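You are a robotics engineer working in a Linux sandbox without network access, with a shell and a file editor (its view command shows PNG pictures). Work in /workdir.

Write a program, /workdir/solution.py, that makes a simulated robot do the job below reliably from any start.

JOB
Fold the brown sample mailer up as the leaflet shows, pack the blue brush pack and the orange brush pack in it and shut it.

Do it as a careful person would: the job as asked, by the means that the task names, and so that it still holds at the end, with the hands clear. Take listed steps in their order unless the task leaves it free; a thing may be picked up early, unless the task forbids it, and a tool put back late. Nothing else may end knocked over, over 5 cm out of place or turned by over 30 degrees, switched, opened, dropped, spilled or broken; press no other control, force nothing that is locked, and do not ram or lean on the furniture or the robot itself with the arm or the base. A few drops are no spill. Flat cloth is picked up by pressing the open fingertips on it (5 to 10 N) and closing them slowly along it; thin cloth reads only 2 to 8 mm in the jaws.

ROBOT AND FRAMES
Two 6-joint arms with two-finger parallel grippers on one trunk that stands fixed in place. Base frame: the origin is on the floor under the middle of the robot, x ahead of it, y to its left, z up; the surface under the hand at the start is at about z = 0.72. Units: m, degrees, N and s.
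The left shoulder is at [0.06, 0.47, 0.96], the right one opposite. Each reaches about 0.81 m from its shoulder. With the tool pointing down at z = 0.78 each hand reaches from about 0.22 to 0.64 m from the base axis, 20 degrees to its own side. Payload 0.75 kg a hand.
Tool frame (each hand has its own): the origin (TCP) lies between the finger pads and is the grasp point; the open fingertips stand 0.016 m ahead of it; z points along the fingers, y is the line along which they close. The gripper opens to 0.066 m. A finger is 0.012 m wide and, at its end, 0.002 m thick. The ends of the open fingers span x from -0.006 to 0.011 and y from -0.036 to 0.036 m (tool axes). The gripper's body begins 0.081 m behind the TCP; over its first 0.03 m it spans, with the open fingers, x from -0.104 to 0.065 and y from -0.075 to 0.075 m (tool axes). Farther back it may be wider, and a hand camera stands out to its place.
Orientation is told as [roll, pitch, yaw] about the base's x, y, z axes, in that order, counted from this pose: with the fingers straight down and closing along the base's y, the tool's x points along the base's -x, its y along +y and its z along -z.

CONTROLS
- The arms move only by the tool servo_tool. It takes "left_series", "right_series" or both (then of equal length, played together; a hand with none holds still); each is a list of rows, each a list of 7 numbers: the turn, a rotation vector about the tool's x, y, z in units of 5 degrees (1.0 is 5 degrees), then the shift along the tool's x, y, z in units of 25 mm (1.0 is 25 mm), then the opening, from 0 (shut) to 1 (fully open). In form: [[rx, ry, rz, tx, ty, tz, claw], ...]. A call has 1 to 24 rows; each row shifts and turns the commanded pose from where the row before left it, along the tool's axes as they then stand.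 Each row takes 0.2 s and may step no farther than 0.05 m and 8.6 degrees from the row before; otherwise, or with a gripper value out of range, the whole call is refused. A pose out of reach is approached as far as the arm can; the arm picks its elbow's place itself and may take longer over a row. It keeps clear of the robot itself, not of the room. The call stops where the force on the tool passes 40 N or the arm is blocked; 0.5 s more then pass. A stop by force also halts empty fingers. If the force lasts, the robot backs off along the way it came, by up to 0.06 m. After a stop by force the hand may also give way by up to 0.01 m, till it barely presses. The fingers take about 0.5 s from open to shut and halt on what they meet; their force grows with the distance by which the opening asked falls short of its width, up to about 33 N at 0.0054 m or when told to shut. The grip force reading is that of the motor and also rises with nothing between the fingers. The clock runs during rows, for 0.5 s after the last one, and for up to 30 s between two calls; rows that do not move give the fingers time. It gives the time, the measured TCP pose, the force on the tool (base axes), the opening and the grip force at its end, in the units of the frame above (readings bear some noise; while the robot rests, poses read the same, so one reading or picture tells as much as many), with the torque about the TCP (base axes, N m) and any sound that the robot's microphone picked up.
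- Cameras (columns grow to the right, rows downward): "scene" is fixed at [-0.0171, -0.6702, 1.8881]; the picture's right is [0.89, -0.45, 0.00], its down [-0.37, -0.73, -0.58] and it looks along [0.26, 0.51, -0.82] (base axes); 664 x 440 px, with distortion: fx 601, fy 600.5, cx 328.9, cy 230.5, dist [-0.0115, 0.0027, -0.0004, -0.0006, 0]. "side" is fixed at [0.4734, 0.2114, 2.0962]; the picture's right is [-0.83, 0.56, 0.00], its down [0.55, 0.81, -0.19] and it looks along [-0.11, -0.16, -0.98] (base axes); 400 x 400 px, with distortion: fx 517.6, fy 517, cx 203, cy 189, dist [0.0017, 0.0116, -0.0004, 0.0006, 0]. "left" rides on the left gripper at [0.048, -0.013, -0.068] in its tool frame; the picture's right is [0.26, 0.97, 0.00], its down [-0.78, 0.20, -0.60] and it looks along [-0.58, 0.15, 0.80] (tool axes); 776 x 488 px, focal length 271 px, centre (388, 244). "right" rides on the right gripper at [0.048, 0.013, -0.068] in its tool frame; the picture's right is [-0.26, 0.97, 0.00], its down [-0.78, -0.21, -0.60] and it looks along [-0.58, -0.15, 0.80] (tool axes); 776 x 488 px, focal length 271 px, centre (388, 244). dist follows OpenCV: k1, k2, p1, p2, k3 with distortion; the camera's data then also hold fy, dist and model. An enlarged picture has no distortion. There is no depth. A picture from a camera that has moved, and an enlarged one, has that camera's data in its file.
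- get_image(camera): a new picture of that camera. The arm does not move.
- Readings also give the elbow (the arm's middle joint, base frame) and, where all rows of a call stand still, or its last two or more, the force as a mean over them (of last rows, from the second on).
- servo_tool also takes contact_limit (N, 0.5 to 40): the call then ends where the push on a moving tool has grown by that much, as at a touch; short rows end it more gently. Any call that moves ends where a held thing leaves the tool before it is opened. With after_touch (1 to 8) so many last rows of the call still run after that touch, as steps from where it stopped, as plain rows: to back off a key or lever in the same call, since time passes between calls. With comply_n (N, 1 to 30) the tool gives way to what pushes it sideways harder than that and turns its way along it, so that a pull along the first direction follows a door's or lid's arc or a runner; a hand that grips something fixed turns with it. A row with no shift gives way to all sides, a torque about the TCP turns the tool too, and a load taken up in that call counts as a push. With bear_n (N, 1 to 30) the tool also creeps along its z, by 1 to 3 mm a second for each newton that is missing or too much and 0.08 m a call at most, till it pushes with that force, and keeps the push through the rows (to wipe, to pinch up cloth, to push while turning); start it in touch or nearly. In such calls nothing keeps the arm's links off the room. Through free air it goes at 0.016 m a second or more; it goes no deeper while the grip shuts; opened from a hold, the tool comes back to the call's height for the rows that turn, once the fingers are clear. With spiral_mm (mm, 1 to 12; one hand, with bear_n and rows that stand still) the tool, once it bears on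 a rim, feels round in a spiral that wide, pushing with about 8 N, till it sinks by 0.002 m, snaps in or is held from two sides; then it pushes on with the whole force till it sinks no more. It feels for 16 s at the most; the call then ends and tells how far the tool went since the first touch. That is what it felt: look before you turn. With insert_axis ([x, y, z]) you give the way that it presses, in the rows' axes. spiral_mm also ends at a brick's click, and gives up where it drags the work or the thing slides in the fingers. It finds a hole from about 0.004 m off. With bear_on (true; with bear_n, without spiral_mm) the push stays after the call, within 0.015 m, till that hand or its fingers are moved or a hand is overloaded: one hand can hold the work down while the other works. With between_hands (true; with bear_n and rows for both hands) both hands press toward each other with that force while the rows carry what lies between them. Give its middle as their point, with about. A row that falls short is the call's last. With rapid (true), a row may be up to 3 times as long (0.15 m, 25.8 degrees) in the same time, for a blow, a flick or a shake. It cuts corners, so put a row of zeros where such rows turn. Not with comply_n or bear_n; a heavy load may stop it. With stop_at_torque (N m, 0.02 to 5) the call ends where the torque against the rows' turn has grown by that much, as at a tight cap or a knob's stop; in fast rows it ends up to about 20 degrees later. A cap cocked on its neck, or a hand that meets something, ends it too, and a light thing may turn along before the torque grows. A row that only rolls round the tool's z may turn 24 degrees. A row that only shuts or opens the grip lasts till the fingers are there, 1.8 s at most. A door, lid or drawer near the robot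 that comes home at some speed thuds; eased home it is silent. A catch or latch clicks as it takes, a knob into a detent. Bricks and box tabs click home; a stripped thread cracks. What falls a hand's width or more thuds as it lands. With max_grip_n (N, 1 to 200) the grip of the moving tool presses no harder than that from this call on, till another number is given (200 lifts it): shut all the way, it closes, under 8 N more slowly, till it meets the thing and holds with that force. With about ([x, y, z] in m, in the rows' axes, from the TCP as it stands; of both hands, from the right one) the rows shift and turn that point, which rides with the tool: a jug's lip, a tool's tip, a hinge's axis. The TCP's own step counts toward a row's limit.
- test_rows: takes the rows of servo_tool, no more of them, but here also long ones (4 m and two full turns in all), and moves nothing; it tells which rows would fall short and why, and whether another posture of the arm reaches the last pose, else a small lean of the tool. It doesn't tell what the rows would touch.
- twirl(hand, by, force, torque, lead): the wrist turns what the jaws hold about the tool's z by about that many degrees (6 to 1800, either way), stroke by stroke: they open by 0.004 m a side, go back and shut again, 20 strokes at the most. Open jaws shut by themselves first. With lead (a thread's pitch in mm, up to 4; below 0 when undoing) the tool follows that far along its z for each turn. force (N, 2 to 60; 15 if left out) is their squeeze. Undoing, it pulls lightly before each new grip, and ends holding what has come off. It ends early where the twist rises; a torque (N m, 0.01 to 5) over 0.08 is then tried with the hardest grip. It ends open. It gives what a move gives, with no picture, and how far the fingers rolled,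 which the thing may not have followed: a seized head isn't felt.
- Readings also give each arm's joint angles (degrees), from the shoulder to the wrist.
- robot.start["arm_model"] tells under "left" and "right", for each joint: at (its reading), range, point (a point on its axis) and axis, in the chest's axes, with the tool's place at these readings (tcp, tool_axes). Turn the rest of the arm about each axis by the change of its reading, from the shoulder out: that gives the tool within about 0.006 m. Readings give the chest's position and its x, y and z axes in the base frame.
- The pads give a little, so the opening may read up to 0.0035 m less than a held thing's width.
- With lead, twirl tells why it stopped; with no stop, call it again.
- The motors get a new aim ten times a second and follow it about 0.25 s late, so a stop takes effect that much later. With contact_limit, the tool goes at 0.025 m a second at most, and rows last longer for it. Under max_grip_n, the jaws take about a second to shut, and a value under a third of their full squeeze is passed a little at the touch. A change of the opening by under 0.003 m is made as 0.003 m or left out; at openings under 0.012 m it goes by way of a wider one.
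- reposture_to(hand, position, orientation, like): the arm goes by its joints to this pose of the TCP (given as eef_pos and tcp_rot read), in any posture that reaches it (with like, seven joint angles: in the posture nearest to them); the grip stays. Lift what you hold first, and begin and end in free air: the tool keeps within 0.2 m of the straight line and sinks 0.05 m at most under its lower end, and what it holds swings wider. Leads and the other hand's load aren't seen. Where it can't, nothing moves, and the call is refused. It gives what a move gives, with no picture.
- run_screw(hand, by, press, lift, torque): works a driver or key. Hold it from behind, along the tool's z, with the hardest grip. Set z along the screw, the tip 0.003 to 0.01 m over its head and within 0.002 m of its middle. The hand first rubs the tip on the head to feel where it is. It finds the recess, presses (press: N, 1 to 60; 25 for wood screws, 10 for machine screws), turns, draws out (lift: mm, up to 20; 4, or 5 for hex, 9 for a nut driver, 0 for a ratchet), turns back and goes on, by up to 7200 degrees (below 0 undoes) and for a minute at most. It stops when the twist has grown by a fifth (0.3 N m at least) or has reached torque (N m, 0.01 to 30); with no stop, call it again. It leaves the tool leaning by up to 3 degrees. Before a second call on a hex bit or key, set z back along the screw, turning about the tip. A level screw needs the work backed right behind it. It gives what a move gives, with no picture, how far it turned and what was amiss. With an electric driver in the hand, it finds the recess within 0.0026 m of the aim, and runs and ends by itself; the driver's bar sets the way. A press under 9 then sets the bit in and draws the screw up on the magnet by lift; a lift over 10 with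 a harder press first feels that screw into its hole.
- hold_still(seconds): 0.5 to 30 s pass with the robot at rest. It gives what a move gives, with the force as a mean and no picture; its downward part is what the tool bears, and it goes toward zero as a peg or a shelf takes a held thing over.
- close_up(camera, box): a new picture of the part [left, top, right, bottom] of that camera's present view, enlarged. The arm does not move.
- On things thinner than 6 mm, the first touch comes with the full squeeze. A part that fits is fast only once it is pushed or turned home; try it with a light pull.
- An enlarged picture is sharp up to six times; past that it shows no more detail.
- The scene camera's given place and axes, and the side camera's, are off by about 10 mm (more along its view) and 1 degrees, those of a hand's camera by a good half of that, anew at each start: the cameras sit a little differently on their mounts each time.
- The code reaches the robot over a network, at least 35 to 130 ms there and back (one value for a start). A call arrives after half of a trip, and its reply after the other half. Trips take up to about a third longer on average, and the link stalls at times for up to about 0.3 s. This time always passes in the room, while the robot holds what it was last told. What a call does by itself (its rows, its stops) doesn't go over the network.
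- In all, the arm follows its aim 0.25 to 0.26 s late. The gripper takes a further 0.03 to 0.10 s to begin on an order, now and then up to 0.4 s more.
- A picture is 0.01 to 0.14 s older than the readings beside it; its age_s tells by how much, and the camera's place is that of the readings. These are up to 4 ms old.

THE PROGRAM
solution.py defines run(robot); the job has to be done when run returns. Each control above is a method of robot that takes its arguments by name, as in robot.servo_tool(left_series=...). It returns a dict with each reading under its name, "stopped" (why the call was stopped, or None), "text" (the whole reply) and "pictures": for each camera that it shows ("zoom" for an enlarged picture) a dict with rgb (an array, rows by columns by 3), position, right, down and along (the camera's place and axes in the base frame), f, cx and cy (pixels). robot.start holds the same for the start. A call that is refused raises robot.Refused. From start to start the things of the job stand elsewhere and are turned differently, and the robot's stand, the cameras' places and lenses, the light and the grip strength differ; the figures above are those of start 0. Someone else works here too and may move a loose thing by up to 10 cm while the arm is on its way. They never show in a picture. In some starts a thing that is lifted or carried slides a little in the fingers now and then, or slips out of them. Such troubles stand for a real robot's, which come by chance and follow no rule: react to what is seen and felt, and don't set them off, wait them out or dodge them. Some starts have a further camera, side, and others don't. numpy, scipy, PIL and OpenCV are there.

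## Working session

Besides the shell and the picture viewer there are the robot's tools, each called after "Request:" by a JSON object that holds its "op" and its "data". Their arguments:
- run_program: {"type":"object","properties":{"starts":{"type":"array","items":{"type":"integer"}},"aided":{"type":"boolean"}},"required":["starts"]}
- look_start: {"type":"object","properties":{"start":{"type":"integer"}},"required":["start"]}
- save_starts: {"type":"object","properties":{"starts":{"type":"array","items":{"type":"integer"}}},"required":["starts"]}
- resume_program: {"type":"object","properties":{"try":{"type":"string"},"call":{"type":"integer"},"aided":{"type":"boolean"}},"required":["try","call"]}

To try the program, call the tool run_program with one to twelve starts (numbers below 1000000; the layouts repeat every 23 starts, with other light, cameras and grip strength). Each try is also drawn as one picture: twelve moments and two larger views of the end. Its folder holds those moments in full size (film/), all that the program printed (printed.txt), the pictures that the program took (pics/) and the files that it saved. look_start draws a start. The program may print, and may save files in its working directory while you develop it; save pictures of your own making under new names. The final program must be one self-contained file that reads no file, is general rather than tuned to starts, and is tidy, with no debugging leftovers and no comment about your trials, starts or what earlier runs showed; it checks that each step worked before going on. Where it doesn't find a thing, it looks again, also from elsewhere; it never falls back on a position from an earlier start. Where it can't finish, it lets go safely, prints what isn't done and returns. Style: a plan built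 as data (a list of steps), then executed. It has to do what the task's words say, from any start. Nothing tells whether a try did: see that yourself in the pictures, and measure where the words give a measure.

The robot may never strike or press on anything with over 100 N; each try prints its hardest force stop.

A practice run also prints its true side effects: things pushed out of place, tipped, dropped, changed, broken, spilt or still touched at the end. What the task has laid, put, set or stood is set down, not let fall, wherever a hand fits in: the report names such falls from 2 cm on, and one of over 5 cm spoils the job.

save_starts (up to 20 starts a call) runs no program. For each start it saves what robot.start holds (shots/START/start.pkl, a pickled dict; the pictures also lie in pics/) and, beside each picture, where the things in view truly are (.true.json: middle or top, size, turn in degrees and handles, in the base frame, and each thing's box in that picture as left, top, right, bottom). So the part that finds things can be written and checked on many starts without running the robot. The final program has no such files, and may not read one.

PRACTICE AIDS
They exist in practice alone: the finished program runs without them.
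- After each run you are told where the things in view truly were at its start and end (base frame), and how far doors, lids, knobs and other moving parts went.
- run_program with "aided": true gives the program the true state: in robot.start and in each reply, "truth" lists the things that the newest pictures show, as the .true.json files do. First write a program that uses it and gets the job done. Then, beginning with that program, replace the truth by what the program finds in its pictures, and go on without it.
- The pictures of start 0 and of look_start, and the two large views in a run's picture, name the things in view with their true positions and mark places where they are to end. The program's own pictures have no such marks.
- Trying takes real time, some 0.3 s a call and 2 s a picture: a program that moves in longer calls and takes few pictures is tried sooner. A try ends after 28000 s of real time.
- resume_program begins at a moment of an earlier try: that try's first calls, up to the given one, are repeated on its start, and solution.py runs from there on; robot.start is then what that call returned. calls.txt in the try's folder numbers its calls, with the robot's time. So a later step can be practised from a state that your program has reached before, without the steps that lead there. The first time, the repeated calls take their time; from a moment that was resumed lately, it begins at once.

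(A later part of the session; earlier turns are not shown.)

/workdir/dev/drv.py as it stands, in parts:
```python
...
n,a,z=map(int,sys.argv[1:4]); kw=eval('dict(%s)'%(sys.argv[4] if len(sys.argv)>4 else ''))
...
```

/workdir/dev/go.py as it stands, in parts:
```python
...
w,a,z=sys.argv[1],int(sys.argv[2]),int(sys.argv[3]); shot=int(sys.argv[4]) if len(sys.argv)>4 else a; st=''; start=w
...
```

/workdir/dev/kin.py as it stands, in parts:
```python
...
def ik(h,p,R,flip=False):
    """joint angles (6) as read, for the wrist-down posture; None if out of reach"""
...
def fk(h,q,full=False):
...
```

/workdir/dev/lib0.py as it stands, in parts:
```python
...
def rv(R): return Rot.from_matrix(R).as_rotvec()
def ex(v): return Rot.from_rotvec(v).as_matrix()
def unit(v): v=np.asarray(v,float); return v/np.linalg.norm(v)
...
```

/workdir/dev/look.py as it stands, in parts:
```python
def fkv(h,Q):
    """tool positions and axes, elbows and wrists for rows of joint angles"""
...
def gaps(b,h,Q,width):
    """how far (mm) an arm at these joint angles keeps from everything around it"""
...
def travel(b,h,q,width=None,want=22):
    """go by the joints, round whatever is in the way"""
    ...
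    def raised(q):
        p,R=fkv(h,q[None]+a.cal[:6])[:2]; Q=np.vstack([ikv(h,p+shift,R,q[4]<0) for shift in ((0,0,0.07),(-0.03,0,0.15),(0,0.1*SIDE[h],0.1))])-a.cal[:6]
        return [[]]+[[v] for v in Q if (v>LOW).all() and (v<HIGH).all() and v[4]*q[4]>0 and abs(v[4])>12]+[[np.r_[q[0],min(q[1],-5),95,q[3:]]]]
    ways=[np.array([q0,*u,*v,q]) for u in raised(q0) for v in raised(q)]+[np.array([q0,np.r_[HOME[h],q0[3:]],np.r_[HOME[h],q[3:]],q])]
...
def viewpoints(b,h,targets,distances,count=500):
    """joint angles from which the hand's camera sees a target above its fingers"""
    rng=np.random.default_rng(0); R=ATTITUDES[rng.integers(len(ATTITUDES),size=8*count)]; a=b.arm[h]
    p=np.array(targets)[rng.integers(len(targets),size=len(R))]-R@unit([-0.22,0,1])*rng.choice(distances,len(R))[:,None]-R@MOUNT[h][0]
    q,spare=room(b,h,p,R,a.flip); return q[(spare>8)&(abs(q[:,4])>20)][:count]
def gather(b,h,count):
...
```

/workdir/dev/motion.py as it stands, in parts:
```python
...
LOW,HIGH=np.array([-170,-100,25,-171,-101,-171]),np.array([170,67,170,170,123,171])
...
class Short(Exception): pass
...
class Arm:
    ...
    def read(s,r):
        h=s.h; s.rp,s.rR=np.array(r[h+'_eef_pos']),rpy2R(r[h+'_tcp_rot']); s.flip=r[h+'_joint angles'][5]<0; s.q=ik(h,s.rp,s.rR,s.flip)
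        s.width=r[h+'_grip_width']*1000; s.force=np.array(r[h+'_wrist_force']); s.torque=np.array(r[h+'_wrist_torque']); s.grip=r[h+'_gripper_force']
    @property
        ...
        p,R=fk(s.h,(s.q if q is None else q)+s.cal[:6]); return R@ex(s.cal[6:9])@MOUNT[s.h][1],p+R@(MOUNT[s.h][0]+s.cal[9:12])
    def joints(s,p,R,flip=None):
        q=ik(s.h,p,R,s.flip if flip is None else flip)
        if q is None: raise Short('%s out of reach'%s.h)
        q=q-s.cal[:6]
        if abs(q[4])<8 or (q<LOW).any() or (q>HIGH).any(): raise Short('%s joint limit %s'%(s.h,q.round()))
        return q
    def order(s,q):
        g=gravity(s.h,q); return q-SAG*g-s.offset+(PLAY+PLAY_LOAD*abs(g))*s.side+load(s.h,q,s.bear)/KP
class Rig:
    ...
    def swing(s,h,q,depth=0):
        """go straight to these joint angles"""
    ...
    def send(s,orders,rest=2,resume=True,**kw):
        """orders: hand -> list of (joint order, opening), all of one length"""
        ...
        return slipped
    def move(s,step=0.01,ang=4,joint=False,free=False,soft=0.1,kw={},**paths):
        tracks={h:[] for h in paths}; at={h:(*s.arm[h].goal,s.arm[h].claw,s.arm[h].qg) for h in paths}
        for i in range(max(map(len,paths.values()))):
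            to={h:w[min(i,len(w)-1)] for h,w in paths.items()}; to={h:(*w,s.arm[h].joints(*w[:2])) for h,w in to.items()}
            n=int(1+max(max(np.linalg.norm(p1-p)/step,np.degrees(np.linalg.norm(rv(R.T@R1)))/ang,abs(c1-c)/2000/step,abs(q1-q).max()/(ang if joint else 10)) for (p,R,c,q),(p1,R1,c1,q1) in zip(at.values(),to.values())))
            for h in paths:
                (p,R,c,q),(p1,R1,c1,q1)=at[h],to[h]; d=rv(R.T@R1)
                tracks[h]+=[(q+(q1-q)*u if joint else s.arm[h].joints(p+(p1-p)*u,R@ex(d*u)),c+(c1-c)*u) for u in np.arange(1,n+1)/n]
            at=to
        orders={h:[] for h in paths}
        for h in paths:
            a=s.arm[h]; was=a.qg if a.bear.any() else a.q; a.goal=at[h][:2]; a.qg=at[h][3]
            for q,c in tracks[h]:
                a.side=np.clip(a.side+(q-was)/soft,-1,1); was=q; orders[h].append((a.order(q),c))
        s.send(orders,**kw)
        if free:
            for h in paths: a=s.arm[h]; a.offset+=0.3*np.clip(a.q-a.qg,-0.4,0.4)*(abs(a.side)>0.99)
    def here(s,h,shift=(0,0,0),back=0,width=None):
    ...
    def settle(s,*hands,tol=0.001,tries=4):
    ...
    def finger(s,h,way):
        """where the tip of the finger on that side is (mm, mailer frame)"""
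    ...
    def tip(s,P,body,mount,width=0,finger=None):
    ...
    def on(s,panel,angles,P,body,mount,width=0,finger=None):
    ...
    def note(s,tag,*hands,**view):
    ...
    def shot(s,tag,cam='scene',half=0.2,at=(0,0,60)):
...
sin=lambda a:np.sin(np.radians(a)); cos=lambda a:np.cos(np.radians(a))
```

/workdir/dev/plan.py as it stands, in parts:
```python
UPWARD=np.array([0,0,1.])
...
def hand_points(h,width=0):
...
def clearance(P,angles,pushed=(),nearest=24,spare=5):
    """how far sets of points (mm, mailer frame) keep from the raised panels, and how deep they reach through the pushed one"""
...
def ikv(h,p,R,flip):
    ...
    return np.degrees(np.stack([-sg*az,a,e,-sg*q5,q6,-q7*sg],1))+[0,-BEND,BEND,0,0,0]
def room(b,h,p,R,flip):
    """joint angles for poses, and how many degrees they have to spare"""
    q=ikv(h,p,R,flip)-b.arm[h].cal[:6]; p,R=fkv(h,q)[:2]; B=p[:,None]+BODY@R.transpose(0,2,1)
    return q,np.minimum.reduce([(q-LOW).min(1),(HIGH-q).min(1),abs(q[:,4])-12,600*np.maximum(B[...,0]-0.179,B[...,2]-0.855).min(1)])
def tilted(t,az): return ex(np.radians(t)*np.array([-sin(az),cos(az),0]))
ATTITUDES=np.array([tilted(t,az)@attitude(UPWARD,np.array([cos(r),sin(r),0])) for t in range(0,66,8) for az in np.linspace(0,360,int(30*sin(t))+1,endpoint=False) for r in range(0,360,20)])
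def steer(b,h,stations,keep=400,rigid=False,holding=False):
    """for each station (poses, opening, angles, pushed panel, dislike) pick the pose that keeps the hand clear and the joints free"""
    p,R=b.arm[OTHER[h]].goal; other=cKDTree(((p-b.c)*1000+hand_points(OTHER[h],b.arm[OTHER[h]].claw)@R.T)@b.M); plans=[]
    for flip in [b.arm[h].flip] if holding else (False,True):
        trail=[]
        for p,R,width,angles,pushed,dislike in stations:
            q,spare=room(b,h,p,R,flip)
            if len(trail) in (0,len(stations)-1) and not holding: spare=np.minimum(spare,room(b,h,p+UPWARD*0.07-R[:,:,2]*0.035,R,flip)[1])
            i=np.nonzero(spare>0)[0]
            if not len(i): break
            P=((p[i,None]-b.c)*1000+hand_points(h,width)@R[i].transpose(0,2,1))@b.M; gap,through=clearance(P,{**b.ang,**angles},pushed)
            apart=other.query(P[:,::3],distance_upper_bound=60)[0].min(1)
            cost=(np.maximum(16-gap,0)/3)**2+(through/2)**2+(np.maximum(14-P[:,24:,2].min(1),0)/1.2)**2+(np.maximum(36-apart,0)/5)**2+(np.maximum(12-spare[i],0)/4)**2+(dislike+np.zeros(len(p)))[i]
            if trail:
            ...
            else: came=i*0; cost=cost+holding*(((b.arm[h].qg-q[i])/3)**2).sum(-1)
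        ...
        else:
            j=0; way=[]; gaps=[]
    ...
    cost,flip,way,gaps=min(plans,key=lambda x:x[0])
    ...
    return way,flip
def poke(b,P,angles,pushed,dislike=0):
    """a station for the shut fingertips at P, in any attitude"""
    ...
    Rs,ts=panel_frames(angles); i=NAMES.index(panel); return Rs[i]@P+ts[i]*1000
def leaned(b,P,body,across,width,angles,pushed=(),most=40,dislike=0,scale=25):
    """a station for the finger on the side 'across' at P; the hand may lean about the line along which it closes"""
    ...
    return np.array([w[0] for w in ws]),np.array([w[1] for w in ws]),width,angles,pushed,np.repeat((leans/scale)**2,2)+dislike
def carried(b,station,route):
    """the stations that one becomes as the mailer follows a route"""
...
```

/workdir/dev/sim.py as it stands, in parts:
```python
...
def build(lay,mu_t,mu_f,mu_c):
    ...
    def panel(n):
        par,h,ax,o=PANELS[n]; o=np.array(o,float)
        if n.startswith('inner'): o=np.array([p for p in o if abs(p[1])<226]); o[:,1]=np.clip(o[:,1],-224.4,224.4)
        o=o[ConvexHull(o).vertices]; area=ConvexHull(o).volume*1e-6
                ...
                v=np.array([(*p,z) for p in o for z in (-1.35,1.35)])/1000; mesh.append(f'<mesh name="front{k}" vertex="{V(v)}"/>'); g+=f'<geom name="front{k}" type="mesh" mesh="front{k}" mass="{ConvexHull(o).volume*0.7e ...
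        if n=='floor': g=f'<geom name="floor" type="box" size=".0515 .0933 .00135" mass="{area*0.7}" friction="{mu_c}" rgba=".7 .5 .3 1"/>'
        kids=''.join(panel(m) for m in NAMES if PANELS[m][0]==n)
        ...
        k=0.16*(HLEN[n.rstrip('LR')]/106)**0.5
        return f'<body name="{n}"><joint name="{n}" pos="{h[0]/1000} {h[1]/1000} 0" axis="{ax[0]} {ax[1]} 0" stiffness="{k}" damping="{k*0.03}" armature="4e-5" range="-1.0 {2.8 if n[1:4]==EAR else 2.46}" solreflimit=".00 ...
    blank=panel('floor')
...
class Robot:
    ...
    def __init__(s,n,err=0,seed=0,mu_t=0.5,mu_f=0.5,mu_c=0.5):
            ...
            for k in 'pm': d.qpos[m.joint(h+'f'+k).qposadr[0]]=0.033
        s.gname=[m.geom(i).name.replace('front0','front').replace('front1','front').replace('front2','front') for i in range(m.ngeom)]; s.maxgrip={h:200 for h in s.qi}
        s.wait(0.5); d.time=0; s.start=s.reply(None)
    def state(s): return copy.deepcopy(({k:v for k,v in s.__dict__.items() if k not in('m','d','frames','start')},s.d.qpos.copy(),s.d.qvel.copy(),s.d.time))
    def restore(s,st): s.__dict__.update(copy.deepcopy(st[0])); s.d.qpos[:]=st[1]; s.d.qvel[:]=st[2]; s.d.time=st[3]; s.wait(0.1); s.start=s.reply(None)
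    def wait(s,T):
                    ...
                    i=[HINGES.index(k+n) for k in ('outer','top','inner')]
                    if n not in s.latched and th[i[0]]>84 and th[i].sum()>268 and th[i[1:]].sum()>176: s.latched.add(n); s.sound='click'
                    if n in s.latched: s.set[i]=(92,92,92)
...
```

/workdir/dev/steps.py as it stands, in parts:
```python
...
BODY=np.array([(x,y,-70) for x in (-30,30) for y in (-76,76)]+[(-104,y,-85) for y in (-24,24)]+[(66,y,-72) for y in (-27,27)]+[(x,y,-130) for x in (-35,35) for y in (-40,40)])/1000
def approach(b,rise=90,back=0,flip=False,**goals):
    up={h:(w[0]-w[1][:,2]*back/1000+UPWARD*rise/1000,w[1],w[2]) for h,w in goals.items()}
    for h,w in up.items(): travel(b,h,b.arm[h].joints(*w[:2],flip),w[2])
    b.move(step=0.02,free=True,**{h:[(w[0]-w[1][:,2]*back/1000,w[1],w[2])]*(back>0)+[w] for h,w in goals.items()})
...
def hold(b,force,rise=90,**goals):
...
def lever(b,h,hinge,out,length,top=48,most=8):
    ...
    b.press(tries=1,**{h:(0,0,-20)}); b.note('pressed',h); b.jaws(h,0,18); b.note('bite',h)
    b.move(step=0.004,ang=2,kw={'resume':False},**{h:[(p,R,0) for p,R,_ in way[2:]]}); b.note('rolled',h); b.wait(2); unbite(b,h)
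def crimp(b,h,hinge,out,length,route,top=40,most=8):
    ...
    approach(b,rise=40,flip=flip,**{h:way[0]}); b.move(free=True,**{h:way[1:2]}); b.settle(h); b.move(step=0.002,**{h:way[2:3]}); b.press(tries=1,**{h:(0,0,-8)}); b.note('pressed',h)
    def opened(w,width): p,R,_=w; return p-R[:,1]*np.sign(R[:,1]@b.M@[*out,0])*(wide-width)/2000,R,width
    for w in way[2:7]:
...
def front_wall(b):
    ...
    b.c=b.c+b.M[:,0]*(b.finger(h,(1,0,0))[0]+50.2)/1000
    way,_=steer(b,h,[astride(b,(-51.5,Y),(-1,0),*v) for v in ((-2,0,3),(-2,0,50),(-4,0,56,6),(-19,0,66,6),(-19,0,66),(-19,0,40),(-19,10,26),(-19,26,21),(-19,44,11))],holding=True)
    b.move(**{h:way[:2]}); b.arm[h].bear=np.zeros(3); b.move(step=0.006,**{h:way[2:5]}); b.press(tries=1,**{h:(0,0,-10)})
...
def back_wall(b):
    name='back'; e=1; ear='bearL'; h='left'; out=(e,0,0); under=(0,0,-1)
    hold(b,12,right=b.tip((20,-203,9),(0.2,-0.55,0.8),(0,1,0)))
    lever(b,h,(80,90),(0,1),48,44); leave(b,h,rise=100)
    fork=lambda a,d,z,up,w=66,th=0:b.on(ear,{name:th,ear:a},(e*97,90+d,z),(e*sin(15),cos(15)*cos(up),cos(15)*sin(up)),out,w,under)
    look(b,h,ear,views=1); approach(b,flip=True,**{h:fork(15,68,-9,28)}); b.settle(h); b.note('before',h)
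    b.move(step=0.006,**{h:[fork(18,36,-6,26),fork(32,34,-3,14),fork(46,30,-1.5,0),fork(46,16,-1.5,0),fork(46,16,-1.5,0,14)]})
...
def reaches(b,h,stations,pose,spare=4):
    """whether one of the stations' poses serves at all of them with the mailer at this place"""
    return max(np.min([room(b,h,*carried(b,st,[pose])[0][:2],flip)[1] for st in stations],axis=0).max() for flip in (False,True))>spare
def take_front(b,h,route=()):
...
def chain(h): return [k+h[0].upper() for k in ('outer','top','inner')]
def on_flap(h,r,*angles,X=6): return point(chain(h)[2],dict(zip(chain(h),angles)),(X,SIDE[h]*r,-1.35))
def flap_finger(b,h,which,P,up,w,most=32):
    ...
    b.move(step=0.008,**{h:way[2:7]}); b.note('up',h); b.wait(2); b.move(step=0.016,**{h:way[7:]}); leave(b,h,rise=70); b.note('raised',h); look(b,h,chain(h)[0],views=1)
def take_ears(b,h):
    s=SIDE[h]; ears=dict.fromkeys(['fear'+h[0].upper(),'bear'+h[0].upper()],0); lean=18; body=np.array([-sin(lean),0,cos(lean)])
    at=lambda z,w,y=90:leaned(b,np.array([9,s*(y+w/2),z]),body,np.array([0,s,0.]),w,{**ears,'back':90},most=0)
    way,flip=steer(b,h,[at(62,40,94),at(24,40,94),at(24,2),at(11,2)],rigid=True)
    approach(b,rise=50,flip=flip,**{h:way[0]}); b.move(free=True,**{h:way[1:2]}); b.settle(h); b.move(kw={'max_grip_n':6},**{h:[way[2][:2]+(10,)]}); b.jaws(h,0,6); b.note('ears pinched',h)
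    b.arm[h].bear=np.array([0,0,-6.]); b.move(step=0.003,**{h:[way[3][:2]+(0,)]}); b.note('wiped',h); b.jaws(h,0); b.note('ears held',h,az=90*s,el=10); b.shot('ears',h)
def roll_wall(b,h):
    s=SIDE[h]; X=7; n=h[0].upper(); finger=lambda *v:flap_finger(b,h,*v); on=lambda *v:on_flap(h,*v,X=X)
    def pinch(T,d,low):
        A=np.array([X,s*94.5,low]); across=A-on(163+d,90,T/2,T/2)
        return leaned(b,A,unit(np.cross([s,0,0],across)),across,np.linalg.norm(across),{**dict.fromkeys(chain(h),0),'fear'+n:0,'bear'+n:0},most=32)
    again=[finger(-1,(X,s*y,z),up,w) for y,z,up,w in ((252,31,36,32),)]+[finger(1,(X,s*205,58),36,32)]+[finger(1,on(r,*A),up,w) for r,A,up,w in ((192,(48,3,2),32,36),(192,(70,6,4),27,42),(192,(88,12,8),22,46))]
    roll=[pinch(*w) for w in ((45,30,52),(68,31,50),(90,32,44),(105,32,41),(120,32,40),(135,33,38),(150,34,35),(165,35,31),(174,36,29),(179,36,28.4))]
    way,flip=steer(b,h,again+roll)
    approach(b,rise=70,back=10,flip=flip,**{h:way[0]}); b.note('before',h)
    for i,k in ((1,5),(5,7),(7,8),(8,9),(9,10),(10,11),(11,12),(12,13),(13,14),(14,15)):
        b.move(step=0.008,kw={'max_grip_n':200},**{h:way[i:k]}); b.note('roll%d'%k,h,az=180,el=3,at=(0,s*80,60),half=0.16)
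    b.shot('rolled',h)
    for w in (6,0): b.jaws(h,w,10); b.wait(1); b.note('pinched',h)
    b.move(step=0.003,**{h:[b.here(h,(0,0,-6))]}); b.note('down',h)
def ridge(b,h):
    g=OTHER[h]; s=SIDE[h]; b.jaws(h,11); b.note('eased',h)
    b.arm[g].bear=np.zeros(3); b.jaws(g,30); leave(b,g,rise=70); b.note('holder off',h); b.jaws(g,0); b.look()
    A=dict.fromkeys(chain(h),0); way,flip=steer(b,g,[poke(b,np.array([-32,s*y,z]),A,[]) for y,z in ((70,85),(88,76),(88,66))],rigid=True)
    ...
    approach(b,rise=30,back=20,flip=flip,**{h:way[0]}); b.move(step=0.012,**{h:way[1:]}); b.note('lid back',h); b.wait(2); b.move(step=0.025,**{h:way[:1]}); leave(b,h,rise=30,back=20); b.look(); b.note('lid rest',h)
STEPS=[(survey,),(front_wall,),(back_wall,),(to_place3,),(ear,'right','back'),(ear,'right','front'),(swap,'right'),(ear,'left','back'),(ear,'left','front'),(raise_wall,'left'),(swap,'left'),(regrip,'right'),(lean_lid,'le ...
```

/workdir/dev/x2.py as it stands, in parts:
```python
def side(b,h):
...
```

```bash
cd /workdir/dev; python3 - <<'E'
s=open('plan.py').read()
i=s.index('def leaned('); j=s.index('def carried(')
s=s[:i]+'''def leaned(b,P,body,across,width,angles,pushed=(),most=40,dislike=0,scale=25,pivot=0,step=8):
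    """a station for the finger on the side 'across' at P; the hand may lean about the line along which it closes"""
    across=unit(across); leans=np.arange(-most,most+1,step); side=np.cross(body,across); turns=[ex(across*np.radians(t)) for t in leans]
    ws=[b.tip(P-pivot*side*(side@turn@body),turn@body,turn@side*m,width,across) for turn in turns for m in (1,-1)]
    return np.array([w[0] for w in ws]),np.array([w[1] for w in ws]),width,angles,pushed,np.repeat((leans/scale)**2,2)+dislike
'''+s[j:]
open('plan.py','w').write(s)
s=open('steps.py').read()
i=s.index('def take_ears('); j=s.index('def ridge(')
s=s[:i]+'''def take_ears(b,h):
    s=SIDE[h]; ears=dict.fromkeys(['fear'+h[0].upper(),'bear'+h[0].upper()],0); lean=18; body=np.array([-sin(lean),0,cos(lean)])
    at=lambda z,w,y=90:leaned(b,np.array([10,s*(y+w/2),z]),body,np.array([0,s,0.]),w,{**ears,'back':90},most=0)
    way,flip=steer(b,h,[at(62,40,94),at(22,40,94),at(22,2),at(11,2)],rigid=True)
    approach(b,rise=50,flip=flip,**{h:way[0]}); b.move(free=True,**{h:way[1:2]}); b.settle(h); b.move(kw={'max_grip_n':200},**{h:[way[2][:2]+(0,)]}); b.note('ears pinched',h)
def square(b,h):
    b.jaws(h,0,4); b.arm[h].bear=np.array([0,0,-6.]); b.move(step=0.003,**{h:[b.here(h,(0,0,-11))]}); b.note('wiped',h); b.jaws(h,0); b.note('ears held',h)
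def roll_wall(b,h):
    s=SIDE[h]; X=4; n=h[0].upper(); finger=lambda *v:flap_finger(b,h,*v); on=lambda *v:on_flap(h,*v,X=X); angles={**dict.fromkeys(chain(h),0),'fear'+n:0,'bear'+n:0,'back':88}
    def jaws(low,lean,width):
        return leaned(b,np.array([X,s*(94.6-min(0,lean)*0.2),low]),np.array([0,s*sin(lean),cos(lean)]),np.array([0,s*cos(lean),-sin(lean)]),width,angles,most=36,step=6,pivot=20)
    def pinch(T,d,low):
        top=min(90,0.8*T); y,z=(on(163+d,90,top,T-top)-[0,s*94.6,low])[1:]; return jaws(low,np.degrees(np.arctan2(z,-s*y)),np.hypot(y,z))
    again=[finger(-1,(X,s*252,31),36,32),finger(1,(X,s*205,58),36,32)]+[finger(1,on(r,*A),up,w) for r,A,up,w in ((192,(48,3,2),32,36),(192,(70,6,4),27,42),(192,(88,12,8),22,46))]
    roll=[pinch(*w) for w in ((45,30,52),(68,31,50),(90,32,44),(105,34,41),(120,37,37),(135,41,31),(148,46,26))]+[jaws(21,-6,w) for w in (28,20,14,8)]
    way,flip=steer(b,h,again+roll)
    approach(b,rise=70,back=10,flip=flip,**{h:way[0]}); b.note('before',h)
    for i,k in ((1,6),(6,8),(8,10),(10,12),(12,13),(13,14),(14,15),(15,16)):
        b.move(step=0.008,kw={'max_grip_n':200},**{h:way[i:k]}); b.note('roll%d'%k,h,az=180,el=3,at=(0,s*80,60),half=0.16)
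        if k==6: square(b,OTHER[h])
    b.shot('rolled',h); b.jaws(h,12); b.note('eased',h)
    b.jaws(h,0,10); b.note('pinched',h); b.move(step=0.003,**{h:[b.here(h,(0,0,-8))]}); b.note('down',h)
'''+s[j:]
s=s.replace("(lean_lid,'left'),","")
open('steps.py','w').write(s)
s=open('sim.py').read()
s=s.replace("""        if n.startswith('inner'): o=np.array([p for p in o if abs(p[1])<226]); o[:,1]=np.clip(o[:,1],-224.4,224.4)""","""        if n.startswith('inner'): o=np.array([p for p in o if abs(p[1])<226]); o[:,1]=np.clip(o[:,1],-224.2,224.2)""")
s=s.replace("""        if n=='floor': g=f'<geom name="floor" type="box" size=".0515 .0933 .00135" mass="{area*0.7}" friction="{mu_c}" rgba=".7 .5 .3 1"/>'""","""        if n=='floor': g=''.join(f'<geom name="floor{i}" type="box" pos="{x} {y} 0" size="{a} {b} .00135" mass="{4*a*b*0.7}" friction="{mu_c}" rgba=".7 .5 .3 1"/>' for i,(x,y,a,b) in enumerate([(0,0,.0109,.0848),(.0312,0,.0203,.0933),(-.0312,0,.0203,.0933),(0,.0915,.0109,.0018),(0,-.0915,.0109,.0018)]))
        if n.startswith('inner'): g+=f'<geom name="tab{n[-1]}" type="box" pos="0 {np.sign(o[0,1])*.2245} 0" size=".009 .0025 .0012" mass="1e-4" friction="{mu_c}" rgba=".7 .3 .3 1"/>'""")
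s=s.replace("th[i[1:]].sum()>176:","th[i[1:]].sum()>176 and th[i[1]]>76:").replace('range="-1.0 {','range="{-0.15 if n in ("lid","tuck") else -1.0} {')
s=s.replace(".replace('front2','front')",".replace('front2','front').rstrip('01234')")
open('sim.py','w').write(s)
E
grep -n "def build" -A3 sim.py | cut -c1-100; Q=1 timeout 550 python3 drv.py 12 11 14 "mu_f=0.9,mu_c=0.7,mu_t=0.8" 2>&1 | cut -c1-230
```

```text
13:def build(lay,mu_t,mu_f,mu_c):
14-    mesh=[]; 
15-    def panel(n):
16-        par,h,ax,o=PANELS[n]; o=np.array(o,float)
== 11 regrip right t=306 calls=149
   steer 37 False [10, 5, 5, 6] (18,-180,-180) (18,-180,-180)
[[  66   50   63  -19   60 -106]
 [  66   54   63  -20   56 -105]
 [  66   55   62  -20   57 -105]
 [  66   56   62  -20   56 -104]]
   travel right 3 2 [265.  16.]
Traceback (most recent call last):
  File "motion", line 65, in send
  File "/workdir/dev/sim.py", line 143, in servo_tool
    s.wait(0.1)
    ~~~~~~^^^^^
  File "/workdir/dev/sim.py", line 94, in wait
    s.scan()
    ~~~~~~^^
  File "/workdir/dev/sim.py", line 98, in scan
    A,B=s.gname[a],s.gname[b]; arm=[x.split('.')[0] in s.qi for x in (A,B)]
                   ~~~~~~~^^^
IndexError: list index out of range

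fail l[-53  56  44] F[0 0 1] w3 r[ 10 -94  22] F[-3  0  9] w40 front=88 |m [0 0] -0 t0 L.tipp>front:25 L.tipm>front:25 R.fore2>fearR:24 R.rail>fearR:21 L.rail>orange:0 L.motor>orange:0
Traceback (most recent call last):
  File "/workdir/dev/drv.py", line 12, in <module>
    print('==',i,STEPS[i][0].__name__,*STEPS[i][1:],'t=%.0f calls=%d'%(r.d.time,r.calls)); STEPS[i][0](b,*STEPS[i][1:])
                                                                                           ~~~~~~~~~~~^^^^^^^^^^^^^^^^^
  File "steps", line 211, in regrip
  File "steps", line 185, in take_ears
  File "motion", line 90, in move
  File "motion", line 65, in send
  File "/workdir/dev/sim.py", line 143, in servo_tool
    s.wait(0.1)
    ~~~~~~^^^^^
  File "/workdir/dev/sim.py", line 94, in wait
    s.scan()
    ~~~~~~^^
  File "/workdir/dev/sim.py", line 98, in scan
    A,B=s.gname[a],s.gname[b]; arm=[x.split('.')[0] in s.qi for x in (A,B)]
                   ~~~~~~~^^^
IndexError: list index out of range

During handling of the above exception, another exception occurred:

Traceback (most recent call last):
  File "/workdir/dev/drv.py", line 14, in <module>
    except Exception: print(traceback.format_exc(limit=-4)); b.note('fail',*HANDS,az=200)
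                                                             ~~~~~~^^^^^^^^^^^^^^^^^^^^^^
  File "motion", line 144, in note
  File "/workdir/dev/sim.py", line 165, in view
    for n,v,col in s.faces():
                   ~~~~~~~^^
  File "/workdir/dev/sim.py", line 159, in faces
    out.append((s.gname[i],v@d.geom_xmat[i].reshape(3,3).T+d.geom_xpos[i],m.geom_rgba[i,:3]))
                ~~~~~~~^^^
IndexError: list index out of range
```

```bash
cd /workdir/dev; sed -i "s/if k not in('m','d','frames','start')},s.d.qpos/if k not in('m','d','frames','start','gname')},s.d.qpos/; s/def restore(s,st): s.__dict__.update(copy.deepcopy(st\[0\]));/def restore(s,st): st[0].pop('gname',0); s.__dict__.update(copy.deepcopy(st[0]));/" sim.py; Q=1 timeout 550 python3 drv.py 12 11 14 "mu_f=0.9,mu_c=0.7,mu_t=0.8" 2>&1 | sed 's/R.tip[pm]>[fb]earR:[0-9]* *//g' | cut -c1-230
```

```text
== 11 regrip right t=306 calls=149
   steer 37 False [10, 5, 5, 6] (18,-180,-180) (18,-180,-180)
[[  66   50   63  -19   60 -106]
 [  66   54   63  -20   56 -105]
 [  66   55   62  -20   57 -105]
 [  66   56   62  -20   56 -104]]
   travel right 3 2 [265.  16.]
ears pinched r[ 11 -91  22] F[ 1 -1  0] w3 front=88 fearR=90 bearR=90 |m [0 0] 0 t0 L.tipp>front:25 L.tipm>front:25 
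regripped r[ 10 -91  22] F[ 0 -2  1] w3  |m [0 0] 0 t0 
== 12 roll_wall left t=324 calls=158
   steer 330 False [33, 34, 41, 41, 32, 18, 6, 6, 12, 11, 14, 14, 10, 10, 10, 10] (54,90,-180) (63,90,-180) (42,99,-176) (38,162,-170) (19,-162,178) (19,-162,178)
[[ -14   32  133   68   58  107]
 [  -8   32  134   73   57  106]
 [   0   31  135   82   59  106]
 [   5   31  135   88   62  106]
 [  11   35  133   97   66  103]
 [  17   29  133   95   54  112]
 [  27   21  134   95   33  122]
 [  32   20  130   75   23  146]
 [  52   23  138 -139   25   15]
 [  55   24  134 -115   24  -10]
 [  53   25  130  -87   20  -41]
 [  53   27  123  -53   24  -79]
 [  52   29  117  -35   32  -98]
 [  52   29  118  -36   32  -98]
 [  52   29  118  -36   31  -98]
 [  52   28  119  -36   31  -98]]
before l[  3 242  44] F[0 0 0] w32  |m [0 0] 0 t0 
roll6 l[ 3 82 72] F[-1  1  0] w47 fearL=90 bearL=90 outerL=91 topL=28 innerL=17 |m [0 0] 0 t0 L.tipp>innerL:2
wiped r[  7 -91   7] F[-1  0  3] w3 front=83 back=91 lid=1 wingL=-1 innerL=19 |m [0 0] 0 t0 L.tipp>innerL:1 
ears held r[  7 -91   7] F[ 0 -2  3] w3  |m [0 0] 0 t0 L.tipp>innerL:1
roll8 l[15 84 57] F[ 1 12  5] w46 lid=7 fearL=88 wingL=-3 outerL=87 topL=57 innerL=42 |m [5 0] -3 t0 L.tipp>innerL:3 L.cam>wingL:14
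Traceback (most recent call last):
  File "/workdir/dev/drv.py", line 12, in <module>
    print('==',i,STEPS[i][0].__name__,*STEPS[i][1:],'t=%.0f calls=%d'%(r.d.time,r.calls)); STEPS[i][0](b,*STEPS[i][1:])
                                                                                           ~~~~~~~~~~~^^^^^^^^^^^^^^^^^
  File "steps", line 199, in roll_wall
  File "motion", line 83, in move
  File "motion", line 27, in joints
Short: left joint limit [ 43.  20. 137. 178.  11.  51.]

fail l[15 84 57] F[ 1 12  5] w46 r[  7 -91   7] F[-3 -5 10] w3  |m [5 0] -3 t0 
```

```bash
cd /workdir/dev; cat > x5.py <<'E'
def cross(b):
    h='left'; a=b.arm[h]; b.ang={}
    def run(q0,q1,n,parts):
        b.swing(h,np.array(q0,float)); Q=np.linspace(a.qc,q1,n+1)[1:]
        for part in np.array_split(Q,parts):
            t=b.last['clock']
            try: b.send({h:[(q,66) for q in part]})
            except Short as e: print('short',e)
            print(part[-1].round(1),b.last[h+'_joint angles'],'%.1f s for %d'%(b.last['clock']-t,len(part)))
    run((20,-10,110,95,30,120),(20,-10,110,110,-30,100),15,1)
    run((20,-10,110,95,30,120),(20,-10,110,110,-30,100),16,4)
    run((20,-10,110,60,12,120),(20,-10,110,140,-12,40),12,1)
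    run((20,-10,110,60,12,120),(20,-10,110,140,-12,40),12,4)
    run((20,-10,110,60,4,120),(30,-5,115,90,3,80),12,2)
STEPS=[(cross,)]
E
python3 go.py 12 0 1 0 x5
```

```text
(no output)
```

Request:
{"op": "run_program", "data": {"starts": [12], "aided": true}}

```text
start 12: the program ran to its end; ended at 37 s after 17 calls; force stops 0; side effects: none; picture: runs/050_start12/film.png
truly, at the start (base frame, m): brown sample mailer middle [0.359, 0.101, 0.721], turned -59.0 degrees; blue brush pack middle [0.473, -0.228, 0.733], turned -70.0 degrees; brown sample mailer inside top [0.362, 0.103, 0.723], turned -59.0 degrees; orange brush pack middle [0.398, -0.256, 0.733], turned -70.0 degrees; black sample tray middle [0.435, -0.242, 0.724], turned -160.0 degrees; brown sample mailer front wall middle [0.288, 0.058, 0.721], turned to 0.0 degrees (shut 90.0, open 0.0); brown sample mailer left outer wall middle [0.295, 0.208, 0.721], turned to -0.0 degrees (shut 90.0, open 0.0); brown sample mailer back wall middle [0.43, 0.143, 0.721], turned to -0.0 degrees (shut 90.0, open 0.0); brown sample mailer left front ear middle [0.231, 0.155, 0.721], turned to -0.0 degrees (shut 90.0, open 0.0); brown sample mailer left back ear middle [0.371, 0.239, 0.721], turned to 0.0 degrees (shut 90.0, open 0.0); brown sample mailer left wall top middle [0.277, 0.238, 0.721], turned to -0.0 degrees (shut 90.0, open 0.0); brown sample mailer right outer wall middle [0.423, -0.007, 0.721], turned to -0.0 degrees (shut 90.0, open 0.0); brown sample mailer right front ear middle [0.347, -0.038, 0.721], turned to -0.0 degrees (shut 90.0, open 0.0); brown sample mailer left inner wall middle [0.259, 0.267, 0.721], turned to -0.0 degrees (shut 90.0, open 0.0); brown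 sample mailer right back ear middle [0.487, 0.046, 0.721], turned to 0.0 degrees (shut 90.0, open 0.0); brown sample mailer right inner wall middle [0.459, -0.066, 0.721], turned to -0.0 degrees (shut 90.0, open 0.0)
truly, at the end (base frame, m): brown sample mailer middle [0.359, 0.101, 0.721], turned -59.0 degrees; blue brush pack middle [0.473, -0.228, 0.733], turned -70.0 degrees; brown sample mailer inside top [0.362, 0.103, 0.723], turned -59.0 degrees; orange brush pack middle [0.398, -0.256, 0.733], turned -70.0 degrees; black sample tray middle [0.435, -0.242, 0.724], turned -160.0 degrees; brown sample mailer right inner wall middle [0.459, -0.066, 0.721], turned to -0.0 degrees (shut 90.0, open 0.0); brown sample mailer lid middle [0.5, 0.185, 0.721], turned to -0.0 degrees (shut 90.0, open 0.0); brown sample mailer left lid wing middle [0.446, 0.275, 0.721], turned to 0.0 degrees (shut 90.0, open 0.0); brown sample mailer tuck flap middle [0.567, 0.225, 0.721], turned to -0.0 degrees (shut 90.0, open 0.0); brown sample mailer right front ear middle [0.347, -0.038, 0.721], turned to -0.0 degrees (shut 90.0, open 0.0); brown sample mailer right wall top middle [0.441, -0.037, 0.721], turned to -0.0 degrees (shut 90.0, open 0.0); brown sample mailer back wall middle [0.43, 0.143, 0.721], turned to -0.0 degrees (shut 90.0, open 0.0); mailer leaflet middle [0.717, 0.094, 0.853], turned -90.0 degrees; brown sample mailer left back ear middle [0.371, 0.239, 0.721], turned to 0.0 degrees (shut 90.0, open 0.0); brown sample mailer right lid wing middle [0.554, 0.095, 0.721], turned to 0.0 degrees (shut 90.0, open 0.0); brown sample mailer right outer wall middle [0.423, -0.007, 0.721], turned to -0.0 degrees (shut 90.0, open 0.0)
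truly, parts that move: brown sample mailer front wall turns from 90 (shut) to 0 (open) degrees: 0 at the start, 0 to 0 on the way, 0 at the end; brown sample mailer left outer wall turns from 90 (shut) to 0 (open) degrees: -0 at the start, -0 to -0 on the way, -0 at the end; brown sample mailer back wall turns from 90 (shut) to 0 (open) degrees: -0 at the start, -0 to -0 on the way, -0 at the end; brown sample mailer left front ear turns from 90 (shut) to 0 (open) degrees: -0 at the start, -0 to -0 on the way, -0 at the end; brown sample mailer left back ear turns from 90 (shut) to 0 (open) degrees: 0 at the start, 0 to 0 on the way, 0 at the end; brown sample mailer left wall top turns from 90 (shut) to 0 (open) degrees: -0 at the start, -0 to -0 on the way, -0 at the end; brown sample mailer right outer wall turns from 90 (shut) to 0 (open) degrees: -0 at the start, -0 to -0 on the way, -0 at the end; brown sample mailer right front ear turns from 90 (shut) to 0 (open) degrees: -0 at the start, -0 to -0 on the way, -0 at the end
```

```bash
cd /workdir/runs; cut -c1-250 $(ls -d * | tail -1)/log.txt
```

```text
== 0 cross 0.0 0 real 0
[ 20. -10. 110. 110. -30. 100.] [20.0, -9.8, 0.0, 110.2, 110.3, -29.7, 99.7] 4.0 s for 15
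[ 19.9 -11.4 109.8  98.7  15.2 115.2] [19.9, -10.1, 0.0, 110.2, 97.3, 15.4, 116.4] 1.9 s for 4
[ 19.9 -10.9 109.9 102.4   0.2 110.1] [19.9, -10.1, 0.0, 110.3, 100.6, 0.6, 111.7] 1.8 s for 4
[ 20.  -10.5 109.9 106.2 -14.9 105.1] [19.9, -10.1, 0.0, 110.2, 107.1, -14.4, 104.3] 1.9 s for 4
[ 20. -10. 110. 110. -30. 100.] [19.9, -9.9, 0.0, 110.2, 110.2, -29.7, 100.0] 1.8 s for 4
[ 20. -10. 110. 140. -12.  40.] [19.9, -9.8, 0.0, 110.2, 140.0, -11.8, 40.0] 3.5 s for 12
[ 19.9 -11.4 109.4  79.9   6.1 100.2] [19.9, -10.1, 0.0, 109.9, 80.1, 6.5, 100.2] 1.7 s for 3
[ 20.  -10.9 109.6  99.9   0.1  80.1] [20.0, -10.1, 0.0, 109.9, 87.5, 0.0, 92.4] 1.6 s for 3
[ 20.  -10.5 109.8 120.   -6.   60.1] [20.0, -10.1, 0.0, 110.0, 117.1, -5.7, 62.9] 1.7 s for 3
[ 20. -10. 110. 140. -12.  40.] [19.9, -9.8, 0.0, 110.0, 139.8, -12.2, 40.5] 1.7 s for 3
[ 25.   -8.4 112.   74.9   3.6 100.1] [25.0, -8.1, 0.0, 111.7, 71.9, 3.6, 102.8] 2.2 s for 6
[ 30.  -5. 115.  90.   3.  80.] [29.8, -4.8, 0.0, 114.8, 86.9, 3.0, 83.2] 2.3 s for 6
end 37.4 17 real 54
```

```bash
cd /workdir/dev; python3 - <<'E'
import re
s=open('motion.py').read()
s=s.replace("""s.flip=r[h+'_joint angles'][5]<0; s.q=ik(h,s.rp,s.rR,s.flip)
""","""told=np.delete(r[h+'_joint angles'],2); s.q=ik(h,s.rp,s.rR,told[4]<0)
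        if abs(told[4])<6 or s.q is None or abs(s.q-told).max()>3: s.q=told
""")
i=s.index("    def joints("); j=s.index("    def order(")
s=s[:i]+'''    def joints(s,p,R,near):
        """the joint angles for a pose that lie nearest to others"""
        Q=[q-s.cal[:6] for q in (ik(s.h,p,R,flip) for flip in (False,True)) if q is not None]
        if not Q: raise Short('%s out of reach'%s.h)
        q=min(Q,key=lambda q:np.abs(q-near).sum())
        if (q<LOW).any() or (q>HIGH).any(): raise Short('%s joint limit %s'%(s.h,q.round()))
        return q
    def between(s,start,end,u):
        """joint angles on the straight way between two poses; a nearly straight wrist turns evenly instead"""
        (p,R,_,q),(p1,R1,_,q1)=start,end; even=q+(q1-q)*u; p=p+(p1-p)*u
        if q[4]*q1[4]>0 and min(abs(q[4]),abs(q1[4]))>15 and abs(q1-q)[3]<60: return s.joints(p,R@ex(rv(R.T@R1)*u),even)
        for _ in range(2):
            at,_,J=fk(s.h,even+s.cal[:6],True); even[:3]+=np.degrees(np.linalg.lstsq(np.array([np.cross(ax,at-o) for o,ax in J[:3]]).T,p-at,rcond=0.05)[0])
        return even
'''+s[j:]
s=s.replace("to={h:(*w,s.arm[h].joints(*w[:2])) for h,w in to.items()}","to={h:(*w[:3],s.arm[h].joints(*w[:2],w[3] if len(w)>3 else at[h][3])) for h,w in to.items()}")
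s=s.replace("abs(q1-q).max()/(ang if joint else 10))","abs(q1-q).max()/10)").replace("step=0.01,ang=4,joint=False,","step=0.01,ang=4,")
s=s.replace("""                (p,R,c,q),(p1,R1,c1,q1)=at[h],to[h]; d=rv(R.T@R1)
                tracks[h]+=[(q+(q1-q)*u if joint else s.arm[h].joints(p+(p1-p)*u,R@ex(d*u)),c+(c1-c)*u) for u in np.arange(1,n+1)/n]""","""                tracks[h]+=[(s.arm[h].between(at[h],to[h],u),at[h][2]+(to[h][2]-at[h][2])*u) for u in np.arange(1,n+1)/n]""")
open('motion.py','w').write(s)
s=open('plan.py').read()
i=s.index("def room("); j=s.index("def tilted(")
s=s[:i]+'''def room(b,h,p,R):
    """joint angles for poses, in both postures of the wrist, and how many degrees they have to spare"""
    q=np.vstack([ikv(h,p,R,flip) for flip in (False,True)])-b.arm[h].cal[:6]; p,R=fkv(h,q)[:2]; B=p[:,None]+BODY@R.transpose(0,2,1)
    return q,np.minimum.reduce([(q-LOW).min(1),(HIGH-q).min(1),600*np.maximum(B[...,0]-0.179,B[...,2]-0.855).min(1)])
def room_near(b,h,p,R,near):
    """the same, in whichever posture lies nearer to given joint angles"""
    q,spare=room(b,h,p,R); own=np.arange(len(q)); other=np.roll(own,len(p)); k=np.where(np.abs(q-near).sum(1)<np.abs(q[other]-near).sum(1),own,other)
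    return q[k],spare[k]
'''+s[j:]
i=s.index("def steer("); j=s.index("def poke(")
s=s[:i]+'''def steer(b,h,stations,keep=600,rigid=False,holding=False):
    """for each station (poses, opening, angles, pushed panel, dislike) pick the pose that keeps the hand clear and the joints free"""
    p,R=b.arm[OTHER[h]].goal; other=cKDTree(((p-b.c)*1000+hand_points(OTHER[h],b.arm[OTHER[h]].claw)@R.T)@b.M); trail=[]
    for p,R,width,angles,pushed,dislike in stations:
        q,spare=room(b,h,p,R)
        if len(trail) in (0,len(stations)-1) and not holding: spare=np.minimum(spare,room_near(b,h,p+UPWARD*0.07-R[:,:,2]*0.035,R,q)[1])
        q,spare,i=q[spare>0],spare[spare>0],np.nonzero(spare>0)[0]%len(p)
        if not len(i): raise Short('no way for the %s hand'%h)
        each,k=np.unique(i,return_inverse=True); P=((p[each,None]-b.c)*1000+hand_points(h,width)@R[each].transpose(0,2,1))@b.M; gap,through=clearance(P,{**b.ang,**angles},pushed)
        apart=other.query(P[:,::3],distance_upper_bound=60)[0].min(1)
        cost=(np.maximum(14-gap,0)/3)**2+(through/2)**2+(np.maximum(14-P[:,24:,2].min(1),0)/1.2)**2+(np.maximum(30-apart,0)/4)**2
        cost=cost[k]+(np.maximum(12-spare,0)/4)**2+(dislike+np.zeros(len(p)))[i]
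        if trail:
            links=total[:,None]+(((last[:,None]-q[None]).astype(np.float32)/20)**2).sum(-1)+1e3*(faced.reshape(-1,9)@R[i].reshape(-1,9).T<1+2*cos(50))+1e4*rigid*(trail[-1][0][:,None]!=i)
            came=links.argmin(0); cost=cost+links.min(0)
        else: came=i*0; cost=cost+(((b.arm[h].qg-q)/(3 if holding else 150))**2).sum(-1)
        best=np.argsort(cost)[:keep]; total,last,faced=cost[best],q[best],R[i[best]]; trail.append((i[best],came[best],last,gap[k][best]))
    j=0; way=[]; gaps=[]
    for (i,came,q,gap),st in zip(trail[::-1],stations[::-1]): way.insert(0,(st[0][i[j]],st[1][i[j]],st[2],q[j])); gaps.insert(0,int(gap[j])); j=came[j]
    b.cost=total[0]
    if not getattr(b,'quiet',0): print('   steer %.0f'%total[0],gaps,*['(%.0f,%.0f,%.0f)'%(np.degrees(np.arccos(-R[2,2])),np.degrees(np.arctan2(-R[1,2],-R[0,2])),np.degrees(np.arctan2(-R[1,0],-R[0,0]))) for R in [b.M.T@w[1] for w in way[::3]]])
    if os.environ.get('Q'): print(np.array([w[3] for w in way]).round().astype(int))
    return way
'''+s[j:]
open('plan.py','w').write(s)
s=open('steps.py').read()
s=s.replace("way,flip=steer","way=steer").replace("way,_=steer","way=steer").replace("flip=flip,","")
s=s.replace("""def approach(b,rise=90,back=0,flip=False,**goals):
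    up={h:(w[0]-w[1][:,2]*back/1000+UPWARD*rise/1000,w[1],w[2]) for h,w in goals.items()}
    for h,w in up.items(): travel(b,h,b.arm[h].joints(*w[:2],flip),w[2])""","""def approach(b,rise=90,back=0,**goals):
    for h,(p,R,width,q) in goals.items(): travel(b,h,b.arm[h].joints(p-R[:,2]*back/1000+UPWARD*rise/1000,R,q),width)""")
s=s.replace("[(p,R,0) for p,R,_ in way[2:]]","[(p,R,0,q) for p,R,_,q in way[2:]]").replace("p,R,_=w; return p-R","p,R=w[:2]; return p-R")
s=s.replace("hold(b,12,right=b.tip((20,-203,9),(0.2,-0.55,0.8),(0,1,0)))","hold(b,12,right=b.tip((20,-203,9),(0.2,-0.55,0.8),(0,1,0))+(np.array([50,40,90,0,60,0]),))")
s=s.replace("approach(b,flip=True,**{h:fork(15,68,-9,28)})","w=fork(15,68,-9,28); approach(b,**{h:w+(ik(h,*w[:2],True),)})")
s=s.replace("return max(np.min([room(b,h,*carried(b,st,[pose])[0][:2],flip)[1] for st in stations],axis=0).max() for flip in (False,True))>spare","return np.min([room(b,h,*carried(b,st,[pose])[0][:2])[1] for st in stations],axis=0).max()>spare")
s=s.replace("most=36,step=6,pivot=20","most=36,step=4,pivot=20")
open('steps.py','w').write(s)
s=open('look.py').read()
s=s.replace("""        p,R=fkv(h,q[None]+a.cal[:6])[:2]; Q=np.vstack([ikv(h,p+shift,R,q[4]<0) for shift in ((0,0,0.07),(-0.03,0,0.15),(0,0.1*SIDE[h],0.1))])-a.cal[:6]
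        return [[]]+[[v] for v in Q if (v>LOW).all() and (v<HIGH).all() and v[4]*q[4]>0 and abs(v[4])>12]+""","""        p,R=fk(h,q+a.cal[:6]); Q,spare=room_near(b,h,p+[(0,0,0.07),(-0.03,0,0.15),(0,0.1*SIDE[h],0.1)],np.array([R]*3),q)
        return [[]]+[[v] for v in Q[:3][spare[:3]>0]]+""")
s=s.replace("q,spare=room(b,h,p,R,a.flip); return q[(spare>8)&(abs(q[:,4])>20)][:count]","q,spare=room_near(b,h,p,R,a.qg); return q[:len(p)][(spare[:len(p)]>8)&(abs(q[:len(p),4])>15)][:count]")
open('look.py','w').write(s)
E
grep -n "flip" sim.py | cut -c1-240; sed -n 118,150p sim.py | cut -c1-250
```

```text
            q=np.degrees(s.d.qpos[s.qi[h]])-s.bias[h]; p,R=fk(h,q)
            r.update({h+'_eef_pos':p.tolist(),h+'_tcp_rot':R2rpy(R).tolist(),h+'_wrist_force':s.F[h].tolist(),h+'_wrist_torque':[0,0,0],h+'_grip_width':max(0,2*s.d.qpos[s.m.joint(h+'fp').qposadr[0]]),h+'_gripper_force':max(0,-s.d.actuator_force[s.ai[
        return r
    def solve(s,h,p,R,like=None):
        q=ik(h,p,R,(s.aim[h][4] if like is None else like[5])<0)
        if q is None: raise RuntimeError(h+' out of reach')
        if abs(q[4])<5 and like is None or (q<[-175,-104,2,-175,-105,-175]).any() or (q>[175,70,178,175,126,175]).any(): raise RuntimeError(f'{h} joint limit {q.round()}')
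        B=p+np.array([(x,y,-70) for x in (-30,30) for y in (-76,76)]+[(66,0,-72),(-104,0,-110)])@R.T/1000
        if np.maximum(B[:,0]-0.174,B[:,2]-0.85).min()<0: raise RuntimeError(f'{h} meets the body')
        return q
    def servo_tool(s,left_series=None,right_series=None,max_grip_n=None,**kw):
        ser={h:v for h,v in (('left',left_series),('right',right_series)) if v}; n=len(next(iter(ser.values()))); assert n<=24 and not kw,kw
        for h in ser:
            if max_grip_n: s.maxgrip[h]=max_grip_n
        for i in range(n):
            to={}; T=2; dc=False
            for h,v in ser.items():
                r=np.array(v[i]); p,R=s.cmd[h]
                if np.linalg.norm(r[:3])*5>8.6 or np.linalg.norm(r[3:6])>2 or not 0<=r[6]<=1: raise s.Refused(f'row {r}')
                s.cmd[h]=(p+R@r[3:6]*0.025,R@ex(np.radians(r[:3]*5))); to[h]=(s.aim[h],s.solve(h,*s.cmd[h])); T=max(T,int(np.ceil(abs(to[h][1]-to[h][0]).max()/9)))
                if abs(to[h][1]-to[h][0]).max()>40: raise RuntimeError(f'{h} joint jump {to[h]}')
                if not r[:6].any() and abs(r[6]-s.claw[h])>0.05: T=max(T,12 if s.maxgrip[h]<100 else 6)
                s.claw[h]=r[6]
            for k in range(T):
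                for h,(a,b) in to.items(): s.aim[h]=a+(b-a)*(k+1)/T
                s.wait(0.1)
                big=max(np.linalg.norm(s.F[h]) for h in ser)>40; over=big and getattr(s,'big',False); s.big=big
                if over:
                    for h in ser: s.aim[h]=np.degrees(s.d.qpos[s.qi[h]])-s.bias[h]; s.cmd[h]=fk(h,s.aim[h])
                    s.wait(0.5); return s.reply('force')
        s.wait(0.5); return s.reply(None)
    def reposture_to(s,hand,position,orientation,like=None):
        s.cmd[hand]=(np.array(position),rpy2R(orientation)); a,b=s.aim[hand],s.solve(hand,*s.cmd[hand],like); T=int(abs(b-a).max()/6)+3
```

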